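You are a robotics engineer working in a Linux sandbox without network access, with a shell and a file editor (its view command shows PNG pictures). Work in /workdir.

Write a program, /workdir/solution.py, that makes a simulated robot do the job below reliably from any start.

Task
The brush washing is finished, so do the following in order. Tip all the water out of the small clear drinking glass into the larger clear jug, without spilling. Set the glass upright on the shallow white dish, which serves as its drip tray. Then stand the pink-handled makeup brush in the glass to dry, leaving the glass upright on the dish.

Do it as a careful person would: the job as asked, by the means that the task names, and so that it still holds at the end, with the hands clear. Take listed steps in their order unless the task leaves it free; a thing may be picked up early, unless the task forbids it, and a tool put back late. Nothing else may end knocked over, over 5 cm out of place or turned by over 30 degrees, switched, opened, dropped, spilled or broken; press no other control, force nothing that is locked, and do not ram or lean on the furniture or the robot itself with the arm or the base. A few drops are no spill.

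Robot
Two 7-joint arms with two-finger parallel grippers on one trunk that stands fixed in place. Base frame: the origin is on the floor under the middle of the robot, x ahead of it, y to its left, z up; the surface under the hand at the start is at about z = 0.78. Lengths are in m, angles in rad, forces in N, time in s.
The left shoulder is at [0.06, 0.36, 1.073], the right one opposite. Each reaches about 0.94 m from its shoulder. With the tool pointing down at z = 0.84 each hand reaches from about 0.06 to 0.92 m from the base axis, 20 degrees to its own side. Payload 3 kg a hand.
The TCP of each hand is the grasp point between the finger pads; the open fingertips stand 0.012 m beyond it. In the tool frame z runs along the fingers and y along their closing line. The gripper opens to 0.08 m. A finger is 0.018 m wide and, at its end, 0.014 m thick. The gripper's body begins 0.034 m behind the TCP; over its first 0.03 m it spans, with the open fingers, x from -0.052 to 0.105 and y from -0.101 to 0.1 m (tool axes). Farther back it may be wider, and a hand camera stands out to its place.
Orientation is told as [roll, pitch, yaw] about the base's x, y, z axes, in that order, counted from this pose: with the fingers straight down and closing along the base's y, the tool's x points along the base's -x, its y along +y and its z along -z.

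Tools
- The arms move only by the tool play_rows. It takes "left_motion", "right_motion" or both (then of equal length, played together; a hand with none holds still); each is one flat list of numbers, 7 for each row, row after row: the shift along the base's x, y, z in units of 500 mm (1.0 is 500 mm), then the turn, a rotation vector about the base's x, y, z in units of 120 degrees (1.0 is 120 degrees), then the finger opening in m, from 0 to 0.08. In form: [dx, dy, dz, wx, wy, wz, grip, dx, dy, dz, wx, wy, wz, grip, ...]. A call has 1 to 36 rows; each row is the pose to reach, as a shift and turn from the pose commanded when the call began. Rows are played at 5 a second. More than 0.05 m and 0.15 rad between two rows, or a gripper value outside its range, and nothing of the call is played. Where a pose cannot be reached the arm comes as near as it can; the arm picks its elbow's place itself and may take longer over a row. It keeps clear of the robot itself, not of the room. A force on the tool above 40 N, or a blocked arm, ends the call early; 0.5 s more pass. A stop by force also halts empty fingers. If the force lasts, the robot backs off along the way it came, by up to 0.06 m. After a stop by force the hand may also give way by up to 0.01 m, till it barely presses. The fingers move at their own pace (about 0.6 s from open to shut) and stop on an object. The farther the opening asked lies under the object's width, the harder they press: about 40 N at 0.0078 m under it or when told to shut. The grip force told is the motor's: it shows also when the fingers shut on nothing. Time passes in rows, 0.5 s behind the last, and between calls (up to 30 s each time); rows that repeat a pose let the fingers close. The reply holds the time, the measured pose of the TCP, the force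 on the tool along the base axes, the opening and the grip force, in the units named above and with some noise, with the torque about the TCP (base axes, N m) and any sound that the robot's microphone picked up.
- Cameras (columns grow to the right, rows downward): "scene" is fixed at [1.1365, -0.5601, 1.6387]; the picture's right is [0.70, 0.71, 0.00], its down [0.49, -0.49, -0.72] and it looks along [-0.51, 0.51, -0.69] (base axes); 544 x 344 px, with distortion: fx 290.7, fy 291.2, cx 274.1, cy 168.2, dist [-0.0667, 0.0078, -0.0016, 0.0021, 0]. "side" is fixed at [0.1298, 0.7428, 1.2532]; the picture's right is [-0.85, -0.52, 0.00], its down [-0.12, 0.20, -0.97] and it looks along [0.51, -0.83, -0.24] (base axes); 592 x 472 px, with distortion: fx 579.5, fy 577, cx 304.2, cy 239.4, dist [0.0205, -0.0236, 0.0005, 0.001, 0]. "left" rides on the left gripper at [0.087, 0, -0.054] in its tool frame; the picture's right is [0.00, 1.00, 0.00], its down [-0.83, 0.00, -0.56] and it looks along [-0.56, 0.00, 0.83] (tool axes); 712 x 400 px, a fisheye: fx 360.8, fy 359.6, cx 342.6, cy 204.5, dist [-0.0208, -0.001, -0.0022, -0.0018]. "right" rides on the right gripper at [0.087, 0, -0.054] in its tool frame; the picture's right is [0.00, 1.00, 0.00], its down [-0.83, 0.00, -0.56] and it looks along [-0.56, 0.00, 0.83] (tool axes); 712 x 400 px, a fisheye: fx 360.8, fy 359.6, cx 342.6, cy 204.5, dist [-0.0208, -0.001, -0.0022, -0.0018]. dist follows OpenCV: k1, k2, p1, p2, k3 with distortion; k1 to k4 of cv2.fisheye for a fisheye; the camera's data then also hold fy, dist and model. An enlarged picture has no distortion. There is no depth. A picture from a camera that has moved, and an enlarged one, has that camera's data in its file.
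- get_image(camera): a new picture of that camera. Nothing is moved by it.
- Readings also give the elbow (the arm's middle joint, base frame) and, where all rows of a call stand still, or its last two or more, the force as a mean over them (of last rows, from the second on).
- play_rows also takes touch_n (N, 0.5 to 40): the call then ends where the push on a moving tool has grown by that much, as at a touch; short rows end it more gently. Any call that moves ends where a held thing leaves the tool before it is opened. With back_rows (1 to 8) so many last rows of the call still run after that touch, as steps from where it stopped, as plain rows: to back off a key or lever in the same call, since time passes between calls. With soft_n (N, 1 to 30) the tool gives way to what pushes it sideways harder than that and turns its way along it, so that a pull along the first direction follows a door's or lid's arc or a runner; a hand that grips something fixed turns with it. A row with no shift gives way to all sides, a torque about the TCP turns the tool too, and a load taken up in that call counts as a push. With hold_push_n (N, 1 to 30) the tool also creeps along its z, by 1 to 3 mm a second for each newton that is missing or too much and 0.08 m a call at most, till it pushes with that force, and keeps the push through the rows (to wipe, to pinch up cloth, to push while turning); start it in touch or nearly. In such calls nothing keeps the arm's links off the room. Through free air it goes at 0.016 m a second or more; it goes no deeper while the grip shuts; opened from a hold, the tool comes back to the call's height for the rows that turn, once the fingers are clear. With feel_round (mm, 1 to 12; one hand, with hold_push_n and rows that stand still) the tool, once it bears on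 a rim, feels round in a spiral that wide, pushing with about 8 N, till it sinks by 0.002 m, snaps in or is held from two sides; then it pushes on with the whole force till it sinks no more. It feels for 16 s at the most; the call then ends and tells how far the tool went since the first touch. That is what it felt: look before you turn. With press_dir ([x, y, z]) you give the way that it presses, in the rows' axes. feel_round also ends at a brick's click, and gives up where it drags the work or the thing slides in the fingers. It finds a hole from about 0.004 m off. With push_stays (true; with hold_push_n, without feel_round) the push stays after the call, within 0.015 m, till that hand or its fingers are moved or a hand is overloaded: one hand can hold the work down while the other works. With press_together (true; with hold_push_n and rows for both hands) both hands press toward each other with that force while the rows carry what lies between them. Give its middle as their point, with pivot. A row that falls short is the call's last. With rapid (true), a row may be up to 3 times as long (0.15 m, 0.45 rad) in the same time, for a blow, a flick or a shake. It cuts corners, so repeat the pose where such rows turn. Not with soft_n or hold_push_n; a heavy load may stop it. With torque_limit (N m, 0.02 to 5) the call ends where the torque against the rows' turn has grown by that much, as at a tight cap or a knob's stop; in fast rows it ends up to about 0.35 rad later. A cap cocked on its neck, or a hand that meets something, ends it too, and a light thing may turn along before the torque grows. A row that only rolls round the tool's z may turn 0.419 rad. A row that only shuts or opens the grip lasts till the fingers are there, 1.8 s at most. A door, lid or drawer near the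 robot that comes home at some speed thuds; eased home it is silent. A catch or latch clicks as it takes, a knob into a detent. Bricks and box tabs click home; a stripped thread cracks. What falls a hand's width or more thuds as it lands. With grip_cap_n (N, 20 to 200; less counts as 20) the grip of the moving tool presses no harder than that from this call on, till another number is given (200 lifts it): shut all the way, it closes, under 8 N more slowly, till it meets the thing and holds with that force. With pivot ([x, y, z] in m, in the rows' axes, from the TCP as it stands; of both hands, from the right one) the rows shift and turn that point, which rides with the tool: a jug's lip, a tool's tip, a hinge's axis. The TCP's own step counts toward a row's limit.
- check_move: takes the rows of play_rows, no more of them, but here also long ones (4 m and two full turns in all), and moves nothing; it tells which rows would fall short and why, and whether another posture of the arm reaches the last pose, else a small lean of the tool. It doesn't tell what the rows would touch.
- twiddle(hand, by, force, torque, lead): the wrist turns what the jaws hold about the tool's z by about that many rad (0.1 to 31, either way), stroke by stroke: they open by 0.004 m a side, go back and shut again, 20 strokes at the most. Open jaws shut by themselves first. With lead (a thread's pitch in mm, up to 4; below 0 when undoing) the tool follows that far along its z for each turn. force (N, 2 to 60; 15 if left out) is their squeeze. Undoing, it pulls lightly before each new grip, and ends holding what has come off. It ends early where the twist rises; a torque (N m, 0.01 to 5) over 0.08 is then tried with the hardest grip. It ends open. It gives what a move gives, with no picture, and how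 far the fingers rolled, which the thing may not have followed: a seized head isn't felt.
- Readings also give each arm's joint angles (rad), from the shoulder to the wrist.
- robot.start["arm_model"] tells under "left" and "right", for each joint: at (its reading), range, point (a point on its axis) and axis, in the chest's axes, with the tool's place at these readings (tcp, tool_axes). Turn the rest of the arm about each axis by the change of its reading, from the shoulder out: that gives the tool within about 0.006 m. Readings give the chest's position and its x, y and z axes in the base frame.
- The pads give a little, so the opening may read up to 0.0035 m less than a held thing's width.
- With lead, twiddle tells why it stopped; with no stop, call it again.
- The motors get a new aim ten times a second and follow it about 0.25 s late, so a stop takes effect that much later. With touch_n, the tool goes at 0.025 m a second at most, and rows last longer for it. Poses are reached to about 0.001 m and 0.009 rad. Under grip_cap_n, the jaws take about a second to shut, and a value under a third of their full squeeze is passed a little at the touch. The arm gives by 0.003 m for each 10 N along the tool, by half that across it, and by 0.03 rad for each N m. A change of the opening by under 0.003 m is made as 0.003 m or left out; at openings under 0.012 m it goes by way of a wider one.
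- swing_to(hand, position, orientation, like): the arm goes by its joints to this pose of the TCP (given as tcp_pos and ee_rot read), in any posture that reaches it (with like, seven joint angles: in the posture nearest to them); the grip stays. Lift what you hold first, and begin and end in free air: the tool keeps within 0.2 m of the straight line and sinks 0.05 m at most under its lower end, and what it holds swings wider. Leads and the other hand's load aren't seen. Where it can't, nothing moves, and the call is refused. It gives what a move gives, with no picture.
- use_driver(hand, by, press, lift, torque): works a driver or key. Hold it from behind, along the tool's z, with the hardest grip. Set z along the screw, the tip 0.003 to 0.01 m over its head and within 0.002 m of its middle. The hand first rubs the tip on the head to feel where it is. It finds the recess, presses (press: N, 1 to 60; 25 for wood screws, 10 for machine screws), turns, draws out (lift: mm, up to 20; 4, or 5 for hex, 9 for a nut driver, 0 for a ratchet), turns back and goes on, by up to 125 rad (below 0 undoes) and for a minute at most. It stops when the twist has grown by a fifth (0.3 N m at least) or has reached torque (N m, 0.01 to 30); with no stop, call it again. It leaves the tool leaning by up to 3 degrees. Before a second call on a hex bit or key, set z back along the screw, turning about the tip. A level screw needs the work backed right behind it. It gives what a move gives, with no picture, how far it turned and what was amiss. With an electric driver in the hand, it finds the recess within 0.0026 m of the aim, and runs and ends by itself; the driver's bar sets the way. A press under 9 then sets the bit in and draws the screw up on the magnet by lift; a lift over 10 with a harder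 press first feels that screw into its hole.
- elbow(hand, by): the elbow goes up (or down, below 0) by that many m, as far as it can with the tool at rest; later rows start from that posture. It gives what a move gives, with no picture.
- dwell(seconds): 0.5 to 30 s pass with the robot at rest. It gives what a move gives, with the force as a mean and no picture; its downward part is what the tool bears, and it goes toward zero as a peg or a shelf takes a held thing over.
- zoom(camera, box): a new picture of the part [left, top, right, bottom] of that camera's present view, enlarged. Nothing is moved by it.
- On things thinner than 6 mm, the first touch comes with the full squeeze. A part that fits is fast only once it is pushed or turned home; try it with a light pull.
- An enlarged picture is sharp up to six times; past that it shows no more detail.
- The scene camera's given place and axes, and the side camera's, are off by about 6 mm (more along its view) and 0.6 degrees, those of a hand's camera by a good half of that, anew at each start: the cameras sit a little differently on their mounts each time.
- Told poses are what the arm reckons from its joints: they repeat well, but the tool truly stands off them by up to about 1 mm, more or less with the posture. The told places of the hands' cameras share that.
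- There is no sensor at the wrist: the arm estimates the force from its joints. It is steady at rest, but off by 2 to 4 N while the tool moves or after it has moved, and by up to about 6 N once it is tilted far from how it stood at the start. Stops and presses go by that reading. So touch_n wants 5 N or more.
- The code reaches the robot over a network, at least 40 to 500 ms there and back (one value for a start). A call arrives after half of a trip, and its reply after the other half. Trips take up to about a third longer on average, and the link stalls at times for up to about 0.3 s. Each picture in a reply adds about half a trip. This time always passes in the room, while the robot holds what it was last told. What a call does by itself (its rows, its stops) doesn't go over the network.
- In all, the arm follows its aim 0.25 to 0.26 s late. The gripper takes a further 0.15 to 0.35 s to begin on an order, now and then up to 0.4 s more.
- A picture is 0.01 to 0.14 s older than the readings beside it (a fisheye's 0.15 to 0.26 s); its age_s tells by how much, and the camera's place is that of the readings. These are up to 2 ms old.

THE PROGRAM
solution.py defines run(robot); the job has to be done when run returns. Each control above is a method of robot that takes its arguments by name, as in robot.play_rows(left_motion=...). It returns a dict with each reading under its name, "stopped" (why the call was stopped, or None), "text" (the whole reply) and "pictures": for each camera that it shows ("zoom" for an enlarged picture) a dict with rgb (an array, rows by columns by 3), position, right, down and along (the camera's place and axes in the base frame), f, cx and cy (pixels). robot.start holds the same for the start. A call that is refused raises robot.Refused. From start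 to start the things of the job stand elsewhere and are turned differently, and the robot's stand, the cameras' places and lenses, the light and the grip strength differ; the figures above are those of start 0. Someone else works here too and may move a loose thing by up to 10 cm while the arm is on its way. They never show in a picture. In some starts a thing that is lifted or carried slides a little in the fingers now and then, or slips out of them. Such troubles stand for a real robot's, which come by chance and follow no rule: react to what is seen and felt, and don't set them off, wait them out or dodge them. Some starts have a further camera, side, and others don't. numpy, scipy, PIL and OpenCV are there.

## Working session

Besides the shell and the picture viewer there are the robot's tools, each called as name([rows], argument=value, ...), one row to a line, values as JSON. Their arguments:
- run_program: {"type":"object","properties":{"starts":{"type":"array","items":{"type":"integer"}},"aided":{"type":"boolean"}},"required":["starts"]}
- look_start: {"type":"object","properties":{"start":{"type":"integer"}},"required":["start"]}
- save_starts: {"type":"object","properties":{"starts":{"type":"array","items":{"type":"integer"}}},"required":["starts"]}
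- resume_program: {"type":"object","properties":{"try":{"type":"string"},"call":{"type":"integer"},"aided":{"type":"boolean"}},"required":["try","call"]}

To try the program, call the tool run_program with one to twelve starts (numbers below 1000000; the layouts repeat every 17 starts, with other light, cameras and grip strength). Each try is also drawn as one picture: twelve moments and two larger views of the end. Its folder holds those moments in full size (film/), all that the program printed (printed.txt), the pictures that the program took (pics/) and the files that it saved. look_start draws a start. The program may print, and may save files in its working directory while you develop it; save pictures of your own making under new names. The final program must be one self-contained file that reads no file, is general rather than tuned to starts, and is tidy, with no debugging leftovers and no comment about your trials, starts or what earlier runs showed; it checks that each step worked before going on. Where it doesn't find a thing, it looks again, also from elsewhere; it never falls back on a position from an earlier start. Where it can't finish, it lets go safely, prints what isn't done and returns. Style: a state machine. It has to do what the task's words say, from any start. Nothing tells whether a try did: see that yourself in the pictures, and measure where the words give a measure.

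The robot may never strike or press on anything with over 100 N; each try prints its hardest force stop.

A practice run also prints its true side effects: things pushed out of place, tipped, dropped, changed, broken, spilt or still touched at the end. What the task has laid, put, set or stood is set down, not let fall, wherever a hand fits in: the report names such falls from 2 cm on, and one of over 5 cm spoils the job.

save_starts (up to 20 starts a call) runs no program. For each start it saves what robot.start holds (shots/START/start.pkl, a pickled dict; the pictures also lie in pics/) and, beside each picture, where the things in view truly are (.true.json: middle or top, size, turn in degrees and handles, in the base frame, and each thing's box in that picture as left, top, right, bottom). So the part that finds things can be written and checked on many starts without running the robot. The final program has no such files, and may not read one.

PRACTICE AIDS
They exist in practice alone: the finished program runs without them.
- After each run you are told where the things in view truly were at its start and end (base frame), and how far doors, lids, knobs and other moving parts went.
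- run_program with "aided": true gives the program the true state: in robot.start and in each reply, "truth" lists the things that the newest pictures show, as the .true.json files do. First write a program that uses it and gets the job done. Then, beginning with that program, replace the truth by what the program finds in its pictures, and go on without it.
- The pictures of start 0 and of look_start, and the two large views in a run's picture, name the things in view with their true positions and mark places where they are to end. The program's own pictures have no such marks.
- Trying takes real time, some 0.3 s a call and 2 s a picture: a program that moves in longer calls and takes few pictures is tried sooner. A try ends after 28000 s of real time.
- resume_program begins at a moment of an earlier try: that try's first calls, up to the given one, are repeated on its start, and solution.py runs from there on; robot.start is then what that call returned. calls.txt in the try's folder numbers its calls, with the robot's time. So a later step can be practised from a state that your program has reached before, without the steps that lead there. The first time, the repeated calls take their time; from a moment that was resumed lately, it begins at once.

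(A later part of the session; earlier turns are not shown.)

View /tmp/a.png

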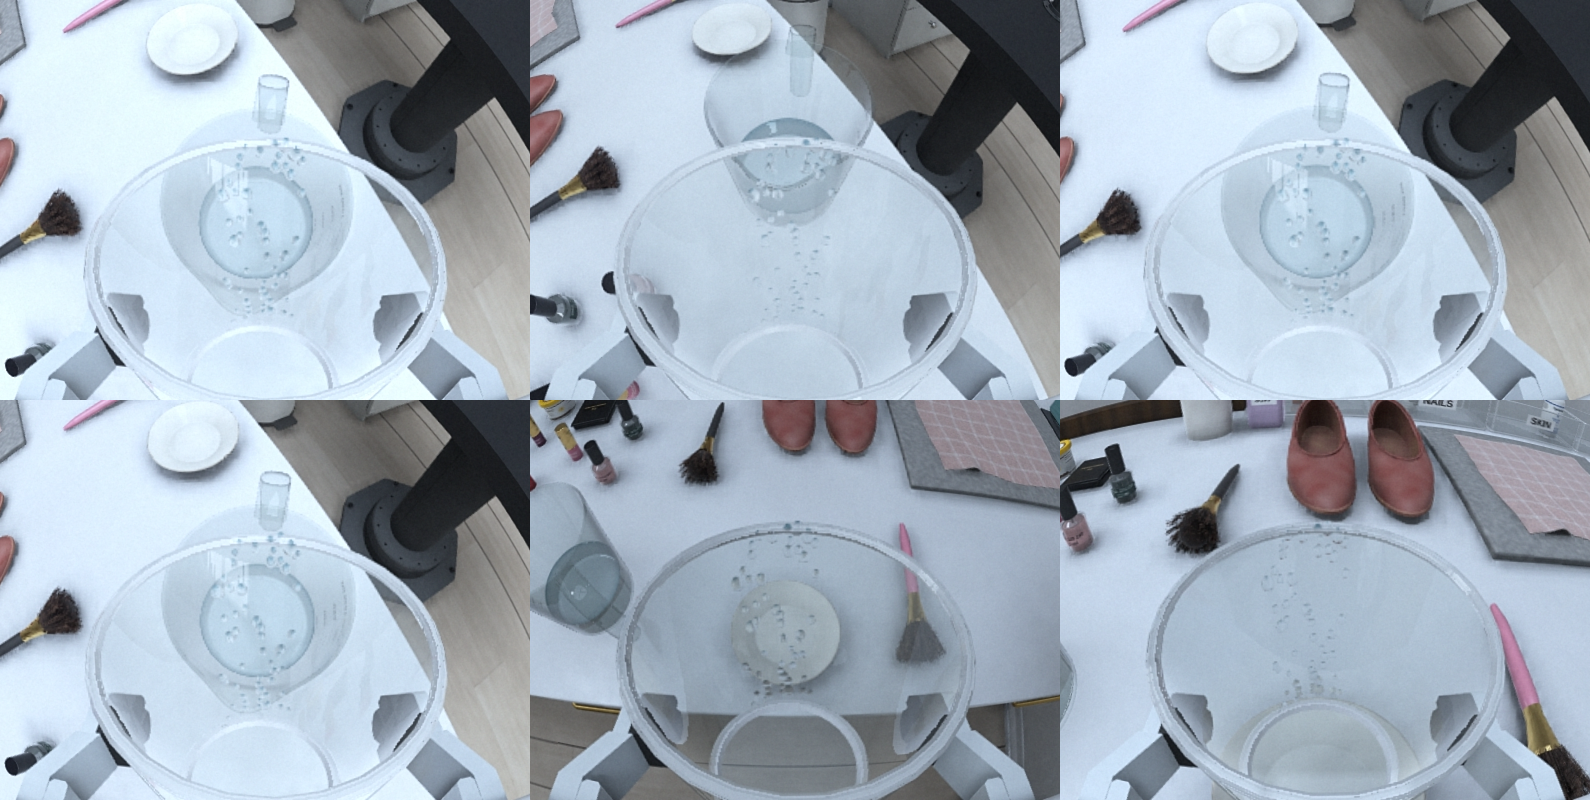

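run_program(starts=[213,214,215,216,217,218,219,220,224])

```text
start 213: the program ran to its end; ended at 312 s after 148 calls; force stops 0; side effects: none; picture: runs/030_start213/film.png
truly, at the start (base frame, m): rinse glass middle [0.518, 0.459, 0.828], turned 106.0 degrees; water jug middle [0.359, 0.127, 0.852], turned -177.0 degrees; trinket dish middle [0.353, -0.261, 0.792], turned 88.0 degrees; makeup brush middle [0.313, -0.427, 0.796], turned -80.0 degrees
truly, at the end (base frame, m): rinse glass middle [0.354, -0.262, 0.836], turned 139.0 degrees; water jug middle [0.359, 0.127, 0.852], turned -177.0 degrees; trinket dish middle [0.353, -0.261, 0.792], turned 87.0 degrees; makeup brush middle [0.352, -0.25, 0.87], turned 104.0 degrees; glass cleaner trigger middle [0.853, 0.47, 1.005], turned to -0.0 degrees (shut 0.0, open 20.0); lipstick cap middle [0.59, 0.28, 0.83], turned 90.0 degrees; lipstick cap middle [0.7, 0.31, 0.83], turned 90.0 degrees; swivel mirror middle [1.012, 0.4, 1.3], turned to 0.0 degrees (shut 0.0, open 15.0); lipstick middle [0.59, 0.28, 0.814], turned 90.0 degrees; lipstick middle [0.7, 0.31, 0.814], turned 90.0 degrees; lipstick cap middle [0.64, 0.2, 0.83], turned 90.0 degrees; microfiber cloth middle [0.675, 0.49, 0.791], its own corners [[0.743, 0.381, 0.783], [0.763, 0.614, 0.784], [0.583, 0.601, 0.783], [0.604, 0.363, 0.785]], 69% lying open; lid middle [0.79, 0.3, 0.828], turned -90.0 degrees
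truly, parts that move: right table drawer slides from 0 (shut) to 330 (open) mm: 0 at the start, 0 to 0 on the way, 0 at the end; glass cleaner trigger turns from 0 (shut) to 20 (open) degrees: -0 at the start, -0 to -0 on the way, -0 at the end; left table drawer slides from 0 (shut) to 330 (open) mm: 0 at the start, 0 to 0 on the way, 0 at the end; middle table drawer slides from 0 (shut) to 330 (open) mm: 0 at the start, 0 to 0 on the way, 0 at the end; soap pump slides from 0 (shut) to 13 (open) mm: -0 at the start, -0 to -0 on the way, -0 at the end; swivel mirror turns from 0 (shut) to 15 (open) degrees: 0 at the start, 0 to 0 on the way, 0 at the end
CHECK: the brush does not stand in the glass
SURVEY: not found: brush
SURVEY: not found: brush
SURVEY: not found: brush
SURVEY: not found: brush
SURVEY: not found: brush
Not done: standing the brush in the glass

start 214: the program ran to its end; ended at 151 s after 79 calls; force stops 0; side effects: none; picture: runs/030_start214/film.png
truly, at the start (base frame, m): rinse glass middle [0.685, 0.296, 0.828], turned 156.0 degrees; water jug middle [0.638, 0.111, 0.852], turned -89.0 degrees; trinket dish middle [0.611, -0.075, 0.792], turned 117.0 degrees; makeup brush middle [0.567, -0.278, 0.796], turned -69.0 degrees; makeup brush middle [0.84, -0.03, 0.796], turned 176.0 degrees
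truly, at the end (base frame, m): rinse glass middle [0.613, -0.073, 0.836], turned -123.0 degrees; water jug middle [0.638, 0.111, 0.852], turned -89.0 degrees; trinket dish middle [0.613, -0.074, 0.792], turned 117.0 degrees; makeup brush middle [0.619, -0.062, 0.87], turned 54.0 degrees; polish cap middle [0.78, 0.12, 0.821], turned 90.0 degrees; lipstick cap middle [0.79, 0.28, 0.83], turned 90.0 degrees; nail polish middle [0.78, 0.12, 0.805], turned 90.0 degrees; lipstick cap middle [0.84, 0.2, 0.83], turned 90.0 degrees; lipstick middle [0.79, 0.28, 0.814], turned 90.0 degrees; polish cap middle [0.87, 0.1, 0.821], turned 110.0 degrees; lipstick middle [0.84, 0.2, 0.814], turned 90.0 degrees
truly, parts that move: right table drawer slides from 0 (shut) to 330 (open) mm: 0 at the start, 0 to 0 on the way, 0 at the end; glass cleaner trigger turns from 0 (shut) to 20 (open) degrees: -0 at the start, -0 to -0 on the way, -0 at the end; powder compact lid turns from 0 (shut) to 115 (open) degrees: -0 at the start, -0 to -0 on the way, -0 at the end; middle table drawer slides from 0 (shut) to 330 (open) mm: 0 at the start, 0 to 0 on the way, 0 at the end
Done: the water is in the jug, the glass on the dish and the brush in the glass.

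start 215: the program ran to its end; ended at 158 s after 83 calls; force stops 0; side effects: none; picture: runs/030_start215/film.png
truly, at the start (base frame, m): rinse glass middle [0.757, 0.242, 0.828], turned 143.0 degrees; water jug middle [0.643, 0.064, 0.852], turned 176.0 degrees; trinket dish middle [0.614, -0.178, 0.792], turned -31.0 degrees; makeup brush middle [0.683, -0.367, 0.796], turned 80.0 degrees
truly, at the end (base frame, m): rinse glass middle [0.616, -0.176, 0.836], turned 171.0 degrees; water jug middle [0.643, 0.064, 0.852], turned 176.0 degrees; trinket dish middle [0.615, -0.177, 0.792], turned -32.0 degrees; makeup brush middle [0.624, -0.165, 0.87], turned 67.0 degrees; polish cap middle [0.83, 0.12, 0.821], turned 90.0 degrees; nail polish middle [0.83, 0.12, 0.805], turned 90.0 degrees; right table drawer middle [0.719, -0.53, 0.671], slid to 0.0 (shut 0.0, open 0.33)
truly, parts that move: powder compact lid turns from 0 (shut) to 115 (open) degrees: -0 at the start, -0 to -0 on the way, -0 at the end; middle table drawer slides from 0 (shut) to 330 (open) mm: 0 at the start, 0 to 0 on the way, 0 at the end; right table drawer slides from 0 (shut) to 330 (open) mm: 0 at the start, 0 to 0 on the way, 0 at the end
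Done: the water is in the jug, the glass on the dish and the brush in the glass.

start 216: the program ran to its end; ended at 157 s after 91 calls; force stops 0; side effects: rinse glass tipped; spilled 59 ml or g; rinse glass was dropped, not set down; something was spilt; picture: runs/030_start216/film.png
truly, at the start (base frame, m): rinse glass middle [0.662, 0.286, 0.828], turned 25.0 degrees; water jug middle [0.696, 0.09, 0.852], turned -179.0 degrees; trinket dish middle [0.74, -0.12, 0.792], turned -168.0 degrees; makeup brush middle [0.744, -0.325, 0.796], turned 82.0 degrees
truly, at the end (base frame, m): rinse glass middle [0.695, 0.395, 0.816], turned 180.0 degrees; water jug middle [0.696, 0.09, 0.852], turned -179.0 degrees; trinket dish middle [0.74, -0.12, 0.792], turned -168.0 degrees; makeup brush middle [0.744, -0.325, 0.796], turned 82.0 degrees
truly, parts that move: middle table drawer slides from 0 (shut) to 330 (open) mm: 0 at the start, 0 to 0 on the way, 0 at the end; left table drawer slides from 0 (shut) to 330 (open) mm: 0 at the start, 0 to 0 on the way, 0 at the end
TAKE_GLASS: stopped in row 11 (left hand): the held thing left the tool; the commanded pose is now the measured one
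The left hand has lost its load.
SURVEY: not found: glass
SURVEY: not found: glass
SURVEY: not found: glass
SURVEY: not found: glass
SURVEY: not found: glass
Not done: emptying the glass into the jug; setting the glass on the dish; standing the brush in the glass

start 217: the program ran to its end; ended at 171 s after 79 calls; force stops 0; side effects: none; picture: runs/030_start217/film.png
truly, at the start (base frame, m): rinse glass middle [0.741, 0.261, 0.828], turned -5.0 degrees; water jug middle [0.594, 0.079, 0.852], turned -154.0 degrees; trinket dish middle [0.651, -0.114, 0.792], turned 96.0 degrees; makeup brush middle [0.738, -0.273, 0.796], turned 5.0 degrees
truly, at the end (base frame, m): rinse glass middle [0.652, -0.112, 0.836], turned 56.0 degrees; water jug middle [0.594, 0.079, 0.852], turned -154.0 degrees; trinket dish middle [0.651, -0.112, 0.792], turned 94.0 degrees; makeup brush middle [0.659, -0.102, 0.87], turned 57.0 degrees; polish cap middle [0.83, 0.07, 0.821], turned 90.0 degrees; lipstick cap middle [0.84, 0.23, 0.83], turned 90.0 degrees; nail polish middle [0.83, 0.07, 0.805], turned 90.0 degrees; lipstick cap middle [0.89, 0.15, 0.83], turned 90.0 degrees; lipstick middle [0.84, 0.23, 0.814], turned 90.0 degrees; lipstick middle [0.89, 0.15, 0.814], turned 90.0 degrees; polish cap middle [0.92, 0.05, 0.821], turned 110.0 degrees
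truly, parts that move: right table drawer slides from 0 (shut) to 330 (open) mm: 0 at the start, 0 to 0 on the way, 0 at the end; middle table drawer slides from 0 (shut) to 330 (open) mm: 0 at the start, 0 to 0 on the way, 0 at the end; powder compact lid turns from 0 (shut) to 115 (open) degrees: -0 at the start, -0 to -0 on the way, -0 at the end; soap pump slides from 0 (shut) to 13 (open) mm: -0 at the start, -0 to -0 on the way, -0 at the end
Done: the water is in the jug, the glass on the dish and the brush in the glass.

start 218: the program ran to its end; ended at 147 s after 72 calls; force stops 0; side effects: none; picture: runs/030_start218/film.png
truly, at the start (base frame, m): rinse glass middle [0.743, 0.315, 0.828], turned -133.0 degrees; water jug middle [0.74, 0.027, 0.852], turned -166.0 degrees; trinket dish middle [0.628, -0.139, 0.792], turned -24.0 degrees; makeup brush middle [0.807, -0.284, 0.796], turned 30.0 degrees
truly, at the end (base frame, m): rinse glass middle [0.631, -0.138, 0.836], turned -113.0 degrees; water jug middle [0.74, 0.027, 0.852], turned -166.0 degrees; trinket dish middle [0.63, -0.138, 0.792], turned -25.0 degrees; makeup brush middle [0.643, -0.139, 0.87], turned -4.0 degrees; polish cap middle [0.88, 0.07, 0.821], turned 90.0 degrees; nail polish middle [0.88, 0.07, 0.805], turned 90.0 degrees; lipstick cap middle [0.89, 0.23, 0.83], turned 90.0 degrees
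truly, parts that move: middle table drawer slides from 0 (shut) to 330 (open) mm: 0 at the start, 0 to 0 on the way, 0 at the end; left table drawer slides from 0 (shut) to 330 (open) mm: 0 at the start, 0 to 0 on the way, 0 at the end; powder compact lid turns from 0 (shut) to 115 (open) degrees: -0 at the start, -0 to -0 on the way, -0 at the end; soap pump slides from 0 (shut) to 13 (open) mm: -0 at the start, -0 to -0 on the way, -0 at the end; right table drawer slides from 0 (shut) to 330 (open) mm: 0 at the start, 0 to 0 on the way, 0 at the end
Done: the water is in the jug, the glass on the dish and the brush in the glass.

start 219: the program ran to its end; ended at 136 s after 73 calls; force stops 0; side effects: none; picture: runs/030_start219/film.png
truly, at the start (base frame, m): rinse glass middle [0.622, 0.337, 0.828], turned -123.0 degrees; water jug middle [0.571, 0.152, 0.852], turned 41.0 degrees; trinket dish middle [0.574, -0.042, 0.792], turned 77.0 degrees; makeup brush middle [0.612, -0.381, 0.796], turned 6.0 degrees
truly, at the end (base frame, m): rinse glass middle [0.575, -0.039, 0.836], turned -74.0 degrees; water jug middle [0.571, 0.152, 0.852], turned 41.0 degrees; trinket dish middle [0.575, -0.039, 0.792], turned 75.0 degrees; makeup brush middle [0.578, -0.027, 0.87], turned 68.0 degrees; polish cap middle [0.78, 0.12, 0.821], turned 90.0 degrees; lipstick cap middle [0.79, 0.28, 0.83], turned 90.0 degrees; nail polish middle [0.78, 0.12, 0.805], turned 90.0 degrees; lipstick middle [0.79, 0.28, 0.814], turned 90.0 degrees; lipstick cap middle [0.84, 0.2, 0.83], turned 90.0 degrees; lipstick middle [0.84, 0.2, 0.814], turned 90.0 degrees
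truly, parts that move: middle table drawer slides from 0 (shut) to 330 (open) mm: 0 at the start, 0 to 0 on the way, 0 at the end; left table drawer slides from 0 (shut) to 330 (open) mm: 0 at the start, 0 to 0 on the way, 0 at the end; powder compact lid turns from 0 (shut) to 115 (open) degrees: -0 at the start, -0 to -0 on the way, -0 at the end
Done: the water is in the jug, the glass on the dish and the brush in the glass.

start 220: the program ran to its end; ended at 229 s after 134 calls; force stops 0; side effects: rinse glass tipped; spilled 59 ml or g; something was spilt; picture: runs/030_start220/film.png
truly, at the start (base frame, m): rinse glass middle [0.735, 0.447, 0.828], turned 145.0 degrees; water jug middle [0.725, 0.046, 0.852], turned 66.0 degrees; trinket dish middle [0.646, -0.181, 0.792], turned 103.0 degrees; makeup brush middle [0.676, -0.448, 0.796], turned 75.0 degrees
truly, at the end (base frame, m): rinse glass middle [0.698, 0.542, 0.816], turned 3.0 degrees; water jug middle [0.725, 0.046, 0.852], turned 66.0 degrees; trinket dish middle [0.646, -0.181, 0.792], turned 103.0 degrees; makeup brush middle [0.676, -0.448, 0.796], turned 75.0 degrees
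truly, parts that move: left table drawer slides from 0 (shut) to 330 (open) mm: 0 at the start, 0 to 0 on the way, 0 at the end; glass cleaner trigger turns from 0 (shut) to 20 (open) degrees: -0 at the start, -0 to -0 on the way, -0 at the end
TAKE_GLASS: stopped in row 6 (left hand): the held thing left the tool; the commanded pose is now the measured one
The left hand has lost its load.
TAKE_GLASS: stopped in row 8 (left hand): the held thing left the tool; the commanded pose is now the measured one
The left hand has lost its load.
SURVEY: not found: glass
SURVEY: not found: glass
SURVEY: not found: glass
SURVEY: not found: glass
SURVEY: not found: glass
Not done: emptying the glass into the jug; setting the glass on the dish; standing the brush in the glass

start 224: the program ran to its end; ended at 140 s after 74 calls; force stops 0; side effects: none; picture: runs/030_start224/film.png
truly, at the start (base frame, m): rinse glass middle [0.651, 0.284, 0.828], turned -88.0 degrees; water jug middle [0.631, 0.095, 0.852], turned 137.0 degrees; trinket dish middle [0.592, -0.11, 0.792], turned -153.0 degrees; makeup brush middle [0.62, -0.355, 0.796], turned 16.0 degrees
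truly, at the end (base frame, m): rinse glass middle [0.595, -0.108, 0.836], turned -48.0 degrees; water jug middle [0.631, 0.095, 0.852], turned 137.0 degrees; trinket dish middle [0.594, -0.109, 0.792], turned -154.0 degrees; makeup brush middle [0.603, -0.099, 0.871], turned 43.0 degrees; polish cap middle [0.83, 0.07, 0.821], turned 90.0 degrees; lipstick cap middle [0.84, 0.23, 0.83], turned 90.0 degrees; nail polish middle [0.83, 0.07, 0.805], turned 90.0 degrees; lipstick middle [0.84, 0.23, 0.814], turned 90.0 degrees; lipstick cap middle [0.89, 0.15, 0.83], turned 90.0 degrees
truly, parts that move: middle table drawer slides from 0 (shut) to 330 (open) mm: 0 at the start, 0 to 0 on the way, 0 at the end; left table drawer slides from 0 (shut) to 330 (open) mm: 0 at the start, 0 to 0 on the way, 0 at the end; powder compact lid turns from 0 (shut) to 115 (open) degrees: -0 at the start, -0 to -0 on the way, -0 at the end; right table drawer slides from 0 (shut) to 330 (open) mm: 0 at the start, 0 to 0 on the way, 0 at the end
Done: the water is in the jug, the glass on the dish and the brush in the glass.
```

```bash
cd /workdir; ls; ls dev src runs | head -150; md5sum solution.py; wc -l src/*
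```

```text
dev
pics
runs
shots
solution.py
src
start0
dev:
across.py
build.sh
common.py
data.py
ev.py
ev1.py
explore.py
falsefit.py
hooks.py
kin.py
lg.py
mc.py
meas.py
model.py
moved.py
proto1.py
proto_base.py
sheet.py
stats.py
stub_job.py
t_slip.py
tbuild.py
trouble.py
v0.py
v1.py
v2.py

runs:
002_start9
004_start0
005_start0
006_start0
007_start1
007_start2
007_start3
007_start4
007_start5
007_start6
007_start7
007_start8
007_start9
008_start5
009_start5
010_start5
011_start5
012_start10
012_start11
012_start12
012_start13
012_start14
012_start15
012_start16
012_start18
012_start19
012_start20
012_start23
012_start24
013_start0
013_start1
014_start14
014_start2
014_start3
014_start4
014_start6
014_start7
014_start9
015_start6
016_start6
017_start1
017_start13
017_start14
017_start4
017_start5
017_start6
018_start1
019_start1
020_start1
020_start13
020_start14
020_start2
020_start5
020_start9
021_start10
021_start11
021_start16
021_start4
021_start7
021_start8
022_start8
023_start102
023_start105
023_start109
023_start110
023_start112
023_start113
023_start114
023_start115
023_start117
023_start118
024_start13
024_start4
024_start7
024_start8
024_start9
025_start2
025_start8
025_start9
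026_start12
026_start2
026_start5
026_start9
027_start14
027_start16
027_start2
027_start4
027_start7
027_start9
028_start11
028_start26
028_start43
028_start9
029_start204
029_start205
029_start206
029_start207
029_start208
029_start209
029_start210
029_start211
029_start212
030_start213
030_start214
030_start215
030_start216
030_start217
030_start218
030_start219
030_start220
030_start224

src:
a_head.py
b_arm.py
c_view.py
d_find.py
e_job.py
80d6a4d165744ce8d46cb5099acc3996  solution.py
  124 src/a_head.py
  344 src/b_arm.py
  154 src/c_view.py
  224 src/d_find.py
  544 src/e_job.py
 1390 total
```

```bash
cd /workdir; cat src/e_job.py
```

```text
# ---------------------------------------------------------------------------------------------
# What is known of the table
# ---------------------------------------------------------------------------------------------

THINGS = ("jug", "dish", "glass", "brush")
MOVED = 0.02  # a thing that is seen so far from its place calls for a new plan
CENTRED = 0.016  # so near to the middle of the dish, the glass stands on its floor


class Scene:
    """Where the things stand. A thing has no place while it is held or has yet to be found."""

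    def __init__(self):
        self.places, self.last_places = {}, {}
        self.brush_way = self.handle = None
        self.clutter = np.zeros((0, 2))
        self.poured = self.brush_stood = False

    def over_dish(self, place, within):
        return "dish" in self.places and apart(place, self.places["dish"]) < within

    @property
    def glass_set(self):
        return self.poured and "glass" in self.places and self.over_dish(self.places["glass"], CENTRED)

    def outline(self, name):
        return {"jug": JUG, "dish": DISH, "glass": EMPTY_GLASS if self.poured else FULL_GLASS}[name]

    def find(self, view, name, around, reach):
        if name == "brush":
            return find_lying_brush(view, around, reach)
        floor = DISH_FLOOR if name == "glass" and self.poured and self.over_dish(around, DISH_RIM) else 0
        return self.outline(name).find(view, at(around, TABLE + floor), reach)

    def search(self, view, name, ahead, misses):
        """Look for a missing thing; for a round one near its last place, since other things are round too."""
        if name in self.last_places and name != "brush":
            return self.find(view, name, self.last_places[name], 0.15 + 0.06 * misses)
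        return self.find(view, name, ahead, 0.38)

    def note(self, name, sighting):
        if name == "brush":
            self.brush_way = sighting.way
        if name == "jug" and (name not in self.places or apart(sighting.place, self.places[name]) > MOVED):
            self.handle = None
        self.places[name] = sighting.place

    def forget(self, *names):
        for name in names:
            if name in self.places:
                self.last_places[name] = self.places.pop(name)

    def strike(self, view, name):
        if name in self.places and name != "brush":
            self.outline(name).strike(view, self.places[name])

    def follow(self, view, name):
        """The best fit of the thing at its place. Raises the alarm if it shows far more clearly beside it."""
        known = self.places[name]
        near, rival = (self.find(view, name, known, reach) for reach in (0.01, 0.13))
        fits = [fit for fit in (near, rival) if apart(fit.place, known) <= MOVED]
        here = max(fits, key=lambda fit: fit.clarity, default=Sighting())
        if rival.clarity > max(1, 1.25 * here.clarity) and apart(rival.place, known) < 0.14:
            self.note(name, rival)
            raise Setback(f"the {name} is not where it was seen")
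        return here

    def confirm(self, view, *names, least=0.5):
        """Take the places of the named things anew from the picture; they have to be about where they were."""
        for name in THINGS:
            if name in names:
                sighting = self.follow(view, name)
                if sighting.clarity < least:
                    self.forget(name)
                    raise Setback(f"the {name} is not to be seen")
                self.note(name, sighting)
            elif name == "jug":
                self.follow(view, name)
            self.strike(view, name)

    def confirm_glass_on_dish(self, view, least=0.5):
        """If the picture doesn't show the glass on the dish, both are to be looked for anew."""
        try:
            self.confirm(view, "dish", "glass", least=least)
            if not self.glass_set:
                raise Setback("the glass does not stand in the middle of the dish")
        except Setback:
            self.forget("dish", "glass")
            raise

    def along_brush(self):
        return [self.places["brush"] + along * self.brush_way for along in np.linspace(-0.04, 0.11, 6)]

    def note_clutter(self, views):
        """Note where other things stand; the things of the job aren't among them."""
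        spots = find_clutter(views, min(place[0] for place in self.places.values()))
        own = [(self.places[name], 0.075) for name in ("jug", "dish", "glass")]
        self.clutter = clear_of(spots, own + [(place, 0.04) for place in self.along_brush()])

    def free_spots(self):
        """Places between the other things that have room for the glass."""
        places = np.array(list(self.places.values()))
        (front, right, _), (back, left, _) = places.min(0), places.max(0) + 0.001
        spots = lattice(np.arange(front, back, 0.02), np.arange(right, left, 0.02), [TABLE]).reshape(-1, 3)
        taken = [(self.places["jug"], 0.15), (self.places["dish"], 0.13)]
        taken += [(place, 0.13) for place in self.along_brush()] + [(place, 0.1) for place in self.clutter]
        return clear_of(spots, taken)

    def posts(self, but=None):
        """Upright cylinders (x, y, radius, top) that the arms keep clear of."""
        places = {name: place for name, place in self.places.items() if name != but}
        posts = []
        if "glass" in places:
            height = BRUSH_LENGTH if self.brush_stood else GLASS_HEIGHT
            posts.append((*places["glass"][:2], GLASS_RIM, places["glass"][2] + height))
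        if "jug" in places:
            top = TABLE + JUG_HEIGHT
            if self.handle is None:
                posts.append((*places["jug"][:2], JUG_HANDLE + 0.008, top))
            else:
                posts += [(*places["jug"][:2], JUG_RIM + 0.015, top), (*self.handle[:2], 0.02, top)]
        if "dish" in places:
            posts.append((*places["dish"][:2], DISH_RIM, TABLE + DISH_HEIGHT))
        if "brush" in places:
            posts += [(*place[:2], 0.02, place[2] + 0.015) for place in self.along_brush()]
        return posts

    def clutter_near(self, poses):
        """Posts for the other things round the lowest of the poses, if the hand comes down among them."""
        lowest = min((pose[0] for pose in poses), key=lambda position: position[2])
        near = np.linalg.norm(self.clutter - lowest[:2], axis=1) < 0.28
        return [(*spot, 0.01, TABLE + 0.05) for spot in self.clutter[near]] if lowest[2] < TABLE + 0.2 else []


# ---------------------------------------------------------------------------------------------
# The job
# ---------------------------------------------------------------------------------------------

SURVEY_HEIGHT, FREE_HEIGHT = TABLE + 0.44, TABLE + 0.245
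SURVEY_STATIONS = [(0.5, 0.24), (0.5, -0.24), (0.33, 0.24), (0.33, -0.24), (0.55, -0.02), (0.6, 0.4), (0.6, -0.4)]
GRIP_HEIGHT = 0.055
GLASS_HOLD = Hold(np.array([0.0055, 0, -GRIP_HEIGHT]) @ aim(0.0, rad(4.5)), rad(4.5), GLASS_HEIGHT, GLASS_RIM)
BRUSH_GRIP, BRUSH_OPENING = 0.114, 0.048  # the grip is on the ferrule, so far from the handle's tip
CAMERA_PLACE, CAMERA_SLANT = np.array([0.087, 0.0, -0.054]), rad(34)  # in the tool frame
TILT_READY, TILT_DRAINED = rad(40), rad(112)
MOST_SETBACKS = 5  # in any one state


class State(Enum):
    SURVEY = auto()
    TAKE_GLASS = auto()
    POUR = auto()
    PASS_GLASS = auto()
    SET_GLASS = auto()
    TAKE_BRUSH = auto()
    STAND_BRUSH = auto()
    CHECK = auto()
    LAY_BRUSH_BACK = auto()
    RECOVER = auto()
    GIVE_UP = auto()
    END = auto()


def lookout(place, yaw):
    """Pose from which a hand that will come toward yaw sees the place from above."""
    return at(place, TABLE + 0.26) - 0.1 * heading(yaw), aim(yaw, rad(35))


def viewing(point, yaw, dip, distance):
    """Pose, with the fingers aimed so, that has the point in the middle of the hand's picture."""
    axes = aim(yaw, dip)
    return point - distance * aim(yaw, dip + CAMERA_SLANT)[:, 2] - axes @ CAMERA_PLACE, axes


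class Job:
    """The state machine. Each state is a method that checks its own work and returns the next state."""

    def __init__(self, robot):
        self.scene = Scene()
        self.places = self.scene.places
        readings = dict(robot.start)
        self.left, self.right = (Hand(robot, side, readings, self.scene) for side in ("left", "right"))
        self.left.other, self.right.other = self.right, self.left
        self.brush_hand = self.right
        self.setbacks = Counter()
        self.tippings = 0
        self.surveyed = self.glass_passed = False

    @property
    def glass_hand(self):
        return self.brush_hand.other

    def hand_near(self, place):
        return self.left if place[1] > 0 else self.right

    def run(self):
        state = State.SURVEY
        while state is not State.END:
            try:
                state = getattr(self, state.name.lower())()
            except Setback as setback:
                print(f"{state.name}: {setback}")
                self.setbacks[state] += 1
                state = State.RECOVER if self.setbacks[state] < MOST_SETBACKS else State.GIVE_UP

    def missing(self):
        settled = {"glass": self.glass_hand.hold, "brush": self.brush_hand.hold or self.scene.brush_stood}
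        return [name for name in THINGS if name not in self.places and not settled.get(name)]

    def next_step(self):
        if self.brush_hand.hold and not self.scene.glass_set:
            return State.LAY_BRUSH_BACK
        if self.missing():
            return State.SURVEY
        if self.glass_hand.hold:
            return State.SET_GLASS if self.scene.poured else State.POUR
        if self.scene.brush_stood:
            return State.CHECK
        if not self.scene.glass_set:
            return State.TAKE_GLASS
        return State.STAND_BRUSH if self.brush_hand.hold else State.TAKE_BRUSH

    def watch(self, hand, point, slope, distance):
        """Take the hand to where its camera looks down on the point from that arm's own side."""
        options = []
        for aside in rad(np.arange(-40, 41, 10)):
            yaw = aside - hand.sign * rad(80)
            for turned, dip in ((yaw, slope), (yaw + np.pi, np.pi - slope)):
                options.append((yaw, abs(aside), [viewing(point, turned, dip - CAMERA_SLANT, distance)]))
        hand.go_to(options)

    def watch_dish(self):
        self.watch(self.brush_hand, self.places["dish"], rad(54), 0.445)

    def watch_glass(self, hand):
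        self.watch(hand, self.places["glass"] + 0.11 * UP, rad(38), 0.42)

    def step_aside(self, hand):
        """Take the hand out of the other one's way and view."""
        hand.go_to([(None, 0, [raised(lookout((x, 0.42 * hand.sign), 0.0), 0.1)]) for x in (0.6, 0.65, 0.7)])

    def survey(self):
        """Look down from one station after another: till all is seen clearly, or from all after a setback."""
        seen = {name: [] for name in self.missing()}
        if self.glass_hand.hold and self.scene.poured:
            self.step_aside(self.glass_hand)
        views = []
        for station in SURVEY_STATIONS:
            hand = self.hand_near(station)
            options = [(None, 0, [(at(station, SURVEY_HEIGHT), aim(np.pi, rad(80)))])]
            if hand.hold or hand.weigh(options).room < 0:
                continue
            hand.go_to(options)
            views.append(hand.look())
            ahead = np.add(station, (0.14, 0))
            for name in THINGS:
                if name in seen:
                    seen[name].append(self.scene.search(views[-1], name, ahead, self.setbacks[State.SURVEY]))
                    best = best_borne_out(seen[name])
                    if best.clarity > LEAST_CLARITY:
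                        self.scene.note(name, best)
                self.scene.strike(views[-1], name)
            clear = all(best_borne_out(sightings).clarity > 1.1 for sightings in seen.values())
            if clear and len(views) >= 2 and not self.setbacks:
                break
        if "jug" in seen and "jug" in self.places:
            self.scene.handle = find_handle(views, self.places["jug"])
        if self.missing():
            raise Setback(f"not found: {', '.join(self.missing())}")
        if not self.surveyed:
            self.scene.note_clutter(views[:2])
            self.brush_hand = self.hand_near(self.places["glass"]).other
            self.surveyed = True
        return self.next_step()

    def take_glass(self):
        """Take the glass from the side, looking at it again and again on the way."""
        hand = self.glass_hand
        if not self.glass_passed:
            self.watch_dish()

        def way(yaw):
            grip = GLASS_HOLD.tool(self.places["glass"], yaw, 0)
            above, ready = lookout(self.places["glass"], yaw), backed(grip, 0.065)
            return [above, *blend(above, ready, [0.5]), ready, grip]

        def whole_way(yaw, turn):
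            # The grip has to leave the wrist a way to pour, too.
            pouring = [] if self.scene.poured else self.pouring_way(GLASS_HOLD, yaw + turn)
            return [*way(yaw), raised(way(yaw)[3], 0.19), *pouring]

        options = [(yaw, 0.5 * abs(yaw + hand.sign * rad(40)) + 0.1 * abs(turn), whole_way(yaw, turn))
                   for yaw in hand.sign * rad(np.arange(-110, 41, 10)) for turn in rad([-90, -65, -30, 0, 30, 65, 90])]
        yaw = hand.go_to(options, "glass")
        for stage in (1, 2):
            self.scene.confirm(hand.look(), "glass")
            hand.glide(way(yaw)[stage])
        foot, grip = self.places["glass"], way(yaw)[3]
        self.scene.confirm(hand.look(), "glass")
        # From so low, the picture tells only how far to the side the glass is.
        across = grip[1][:, 1]
        grip = grip[0] + across * ((self.places["glass"] - foot) @ across), grip[1]
        self.places["glass"] = foot

        short = hand.feel(grip, 0.005, 7)
        seen = find_held_glass(hand.look(), hand.pose, GLASS_HOLD)
        if short > 0.004 or seen is None or np.linalg.norm(seen.top - GLASS_HOLD.top) > 0.012:
            hand.let_go(OPEN)
            raise Setback("the glass is not between the fingers")
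        hand.take(GLASS_HOLD, 45, (0.066, 0.078))
        self.scene.forget("glass")
        hand.rise(FREE_HEIGHT)
        return self.next_step()

    def pouring(self, hold, yaw, tilt):
        """Tool pose that has the glass tilted with its lip over the jug, just clear of the jug's rim."""
        hand, jug = self.glass_hand, self.places["jug"]
        # Into a far jug the glass is tipped partly sideways, which keeps the wrist within reach.
        toward = yaw - hand.sign * np.interp(apart(jug, hand.arm.shoulder), (0.74, 0.81), (0, rad(30)))
        height = TABLE + JUG_HEIGHT + max(0.016 + GLASS_HEIGHT * np.cos(tilt), 0.022)
        base = at(jug, height) - 0.01 * heading(toward) - aim(toward, tilt) @ [GLASS_HEIGHT, 0, GLASS_RIM]
        axes = aim(toward, tilt) @ aim(toward, 0).T @ aim(yaw, hold.dip)
        return base - axes @ hold.base, axes

    def pouring_way(self, hold, yaw):
        ready, *tilted = (self.pouring(hold, yaw, tilt) for tilt in (TILT_READY, rad(75), TILT_DRAINED))
        beside = at(self.places["jug"], TABLE + 0.24) - 0.16 * heading(yaw), aim(yaw, rad(35))
        return [beside, raised(ready, 0.025), ready, *tilted]

    def tilt_to(self, yaw, tilt, pace):
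        hand = self.glass_hand
        now = np.arccos(UP @ hand.pose[1] @ hand.hold.up)
        tilts = np.linspace(now, tilt, 2 + int(abs(tilt - now) / pace))[1:]
        hand.play([self.pouring(hand.hold, yaw, between) for between in tilts])
        hand.expect(self.pouring(hand.hold, yaw, tilt))

    def check_hold_on_glass(self, view):
        hand = self.glass_hand
        hand.hold = find_held_glass(view, hand.pose, hand.hold) or hand.hold

    def pour(self):
        """Tip the glass slowly past level over the jug, and see that the water has left it."""
        hand = self.glass_hand
        now = bearing(hand.pose[1][:, 2])
        options = [(now + turn, 0.1 * abs(turn), [hand.pose, *self.pouring_way(hand.hold, now + turn)])
                   for turn in rad(np.arange(-130, 131, 5))]
        yaw = hand.plan(options, from_here=True).label
        hand.glide(self.pouring_way(hand.hold, yaw)[0], GENTLE)
        self.scene.confirm(hand.look(), "jug")
        hand.glide(self.pouring_way(hand.hold, yaw)[1], GENTLE)
        ready, view = hand.pose, hand.look()
        self.check_hold_on_glass(view)
        self.scene.confirm(view, "jug")
        tint = water_tint(view, ready, hand.hold)
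        hand.glide(self.pouring(hand.hold, yaw, TILT_READY), GENTLE)
        try:
            self.tilt_to(yaw, TILT_DRAINED, rad(2))
            hand.call("dwell", seconds=2)
        finally:
            self.tilt_to(yaw, TILT_READY, rad(4))
        hand.glide(ready)
        view = hand.look()
        self.check_hold_on_glass(view)
        self.tippings += 1
        # A tint that outlasts a second tipping is that of the glass itself.
        if self.tippings < 2 and water_tint(view, hand.pose, hand.hold) > max(tint - 0.02, 0.02):
            raise Setback("the glass does not look empty")
        self.scene.poured = True
        hand.glide(raised(ready, 0.05))
        return State.SET_GLASS

    def setting_way(self, floor, rim, yaw):
        """The glass comes down on its front edge, leaning enough for the heel to clear a rim so high."""
        hold = self.glass_hand.hold
        wanting = rim + 0.003 - (HEEL - hold.base) @ hold.up
        lean = np.clip(wanting / (GLASS_FOOT + DISH_RIM), 0, rad(12))
        down = hold.tool(floor + GLASS_FOOT * np.sin(lean) * UP, yaw, lean)
        away = backed(down, 0.065)
        return [lookout(floor, yaw), raised(down, 0.04), down, away, raised(away, 0.17)]

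    def pass_glass(self):
        """Set the empty glass down on the table, for the other hand to take it on to the dish."""
        hand = self.glass_hand
        self.glass_passed = True
        spots = sorted(self.scene.free_spots(), key=lambda spot: apart(spot, self.places["dish"]))[:16]
        if not spots:
            raise Setback("there is no free place for the glass")
        yaws = hand.sign * rad(np.arange(-60, 31, 10))
        spot, yaw = hand.go_to([((spot, yaw), 0, self.setting_way(spot, 0, yaw)) for spot in spots for yaw in yaws])
        self.check_hold_on_glass(hand.look())
        hand.glide(self.setting_way(spot, 0, yaw)[1])
        self.check_hold_on_glass(hand.look())
        hand.lower(self.setting_way(spot, 0, yaw)[2], 0.006, 10)
        hand.let_go(OPEN)
        self.places["glass"], self.brush_hand = spot, hand
        hand.rise(FREE_HEIGHT)
        self.step_aside(hand)
        return self.next_step()

    def set_glass(self):
        """Set the glass down in the middle of the dish, while the other hand's camera watches."""
        hand, watcher = self.glass_hand, self.brush_hand
        self.watch_dish()
        self.scene.confirm(watcher.look(), "dish")

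        def way(yaw):
            return self.setting_way(self.places["dish"] + DISH_FLOOR * UP, DISH_HEIGHT - DISH_FLOOR, yaw)

        yaws = hand.sign * rad(np.arange(-110, 61, 10))
        options = [(yaw, 0.1 * abs(yaw + hand.sign * rad(10)), way(yaw)) for yaw in yaws]
        cramped = self.setbacks[State.SET_GLASS] > 2 or hand.weigh(options, "dish").room < -0.005
        if cramped and not self.glass_passed:
            return State.PASS_GLASS
        yaw = hand.go_to(options, "dish")
        view = hand.look()
        self.check_hold_on_glass(view)
        self.scene.confirm(view, "dish")
        hand.glide(way(yaw)[1])
        self.check_hold_on_glass(hand.look())
        self.scene.follow(watcher.look(), "dish")
        hand.lower(way(yaw)[2], 0.006, 10)
        hand.let_go(OPEN)
        self.places["glass"] = self.places["dish"] + DISH_FLOOR * UP
        hand.rise(FREE_HEIGHT)
        self.scene.confirm_glass_on_dish(watcher.look())
        return self.next_step()

    def take_brush(self):
        """Take the brush by its ferrule from above, with the hand's camera over the bristles."""
        hand = self.brush_hand = self.hand_near(self.places["brush"])
        self.watch_glass(hand.other)

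        def way(dip):
            middle, along = self.places["brush"], self.scene.brush_way
            yaw, sight = bearing(along), middle + 0.02 * along
            height = TABLE + 0.002 + 0.012 * np.sin(dip) + 0.009 * abs(np.cos(dip))
            grip = at(middle + (BRUSH_GRIP - BRUSH_HANDLE / 2) * along, max(height, TABLE + 0.015)), aim(yaw, dip)
            return [viewing(sight, yaw, dip, 0.28), viewing(sight, yaw, dip, 0.165), raised(grip, 0.035), grip]

        dips = rad([100, 90, 80, 70])
        dip = hand.go_to([(dip, 5 * (dips[0] - dip) ** 2, way(dip)) for dip in dips], "brush")
        for stage in (1, 2):
            self.scene.confirm(hand.look(), "brush", least=1)
            hand.opening = BRUSH_OPENING
            hand.glide(way(dip)[stage])
        grip = way(dip)[3]
        hand.feel(grip, 0.004, 7)
        tip = self.places["brush"] - BRUSH_HANDLE / 2 * self.scene.brush_way
        hold = Hold.of(hand.pose, tip, self.scene.brush_way, BRUSH_LENGTH, 0.02)
        hand.take(hold._replace(base=hold.base * [1, 0, 1]), 40, (0.012, 0.026))
        self.scene.forget("brush")
        hand.rise(FREE_HEIGHT)
        return State.STAND_BRUSH

    def stand_brush(self):
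        """Lower the handle into the glass and let the brush lean on the rim, away from the hand."""
        hand, watcher = self.brush_hand, self.glass_hand
        self.watch_glass(watcher)
        self.scene.confirm_glass_on_dish(watcher.look())

        def way(yaw):
            # The handle goes in short of the middle, so that the heel passes outside the glass.
            glass, lean = self.places["glass"], np.clip(hand.hold.dip + rad(20), rad(3), rad(12))
            position, axes = hand.hold.tool(glass + GLASS_FLOOR * UP, yaw, lean)
            short = np.clip((position + axes @ HEEL - glass) @ heading(yaw) + GLASS_RIM + 0.008, 0.012, 0.021)
            down = at(position - short * heading(yaw), max(position[2], glass[2] + GLASS_HEIGHT + 0.022)), axes
            away = backed(down, 0.065)
            return [raised(away, 0.17), raised(down, 0.115), down, away, raised(away, 0.12)]

        outward = bearing(self.places["glass"] - hand.arm.shoulder)
        turns = rad(np.arange(-80, 81, 10))
        yaw = hand.go_to([(outward + turn, 0.2 * abs(turn), way(outward + turn)) for turn in turns], "glass")
        for _ in range(2):  # on arrival, and again with the handle's tip over the glass
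            view = watcher.look()
            hand.hold = find_held_brush(view, hand.pose, hand.hold) or hand.hold
            self.scene.confirm_glass_on_dish(view)
            hand.glide(way(yaw)[1])
        hand.lower(way(yaw)[2], 0.007, 5)
        hand.let_go(BRUSH_OPENING)
        self.scene.brush_stood = True
        hand.glide(raised(hand.pose, 0.12))
        return State.CHECK

    def check(self):
        """See with both cameras that the brush stands in the glass and the glass on the dish."""
        views = []
        for hand in (self.glass_hand, self.brush_hand):
            self.watch_glass(hand)
            views.append(hand.look())
        if not brush_stands(views, self.places["glass"]):
            self.scene.brush_stood = False
            raise Setback("the brush does not stand in the glass")
        self.scene.confirm_glass_on_dish(views[0], least=0.4)
        print("Done: the water is in the jug, the glass on the dish and the brush in the glass.")
        return State.END

    def put_back(self, hand):
        """Set what the hand holds down where it was taken."""
        way = [raised(hand.taken_at, 0.19), hand.taken_at]
        if hand is self.brush_hand or self.scene.poured:
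            hand.go_to([(None, 0, way)])
        hand.glide(way[0], GENTLE)
        hand.lower(way[1], 0.006, 7)
        hand.let_go(OPEN if hand is self.glass_hand else BRUSH_OPENING)
        hand.rise(FREE_HEIGHT)

    def lay_brush_back(self):
        self.put_back(self.brush_hand)
        return self.next_step()

    def regain(self, hand):
        """Find out whether the hand still has its load, and take it up into free air."""
        if hand.hold:
            hand.fingers(0)
            if not hand.grips:
                print(f"The {hand.side} hand has lost its load.")
                hand.hold = None
                self.scene.last_places["glass" if hand is self.glass_hand else "brush"] = hand.pose[0]
        hand.rise(FREE_HEIGHT)
        if not hand.hold and hand.opening != OPEN:
            hand.fingers(OPEN)

    def recover(self):
        self.regain(self.left)
        self.regain(self.right)
        return self.next_step()

    def give_up(self):
        for hand in (self.left, self.right):
            try:
                self.regain(hand)
                if hand.hold:
                    self.put_back(hand)
            except Setback as setback:
                print(f"The {hand.side} hand stays where it is: {setback}")
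        steps = {"emptying the glass into the jug": self.scene.poured,
                 "setting the glass on the dish": self.scene.glass_set,
                 "standing the brush in the glass": self.scene.brush_stood}
        print("Not done:", "; ".join([step for step, done in steps.items() if not done] or ["the last check"]))
        return State.END


def run(robot):
    Job(robot).run()
```

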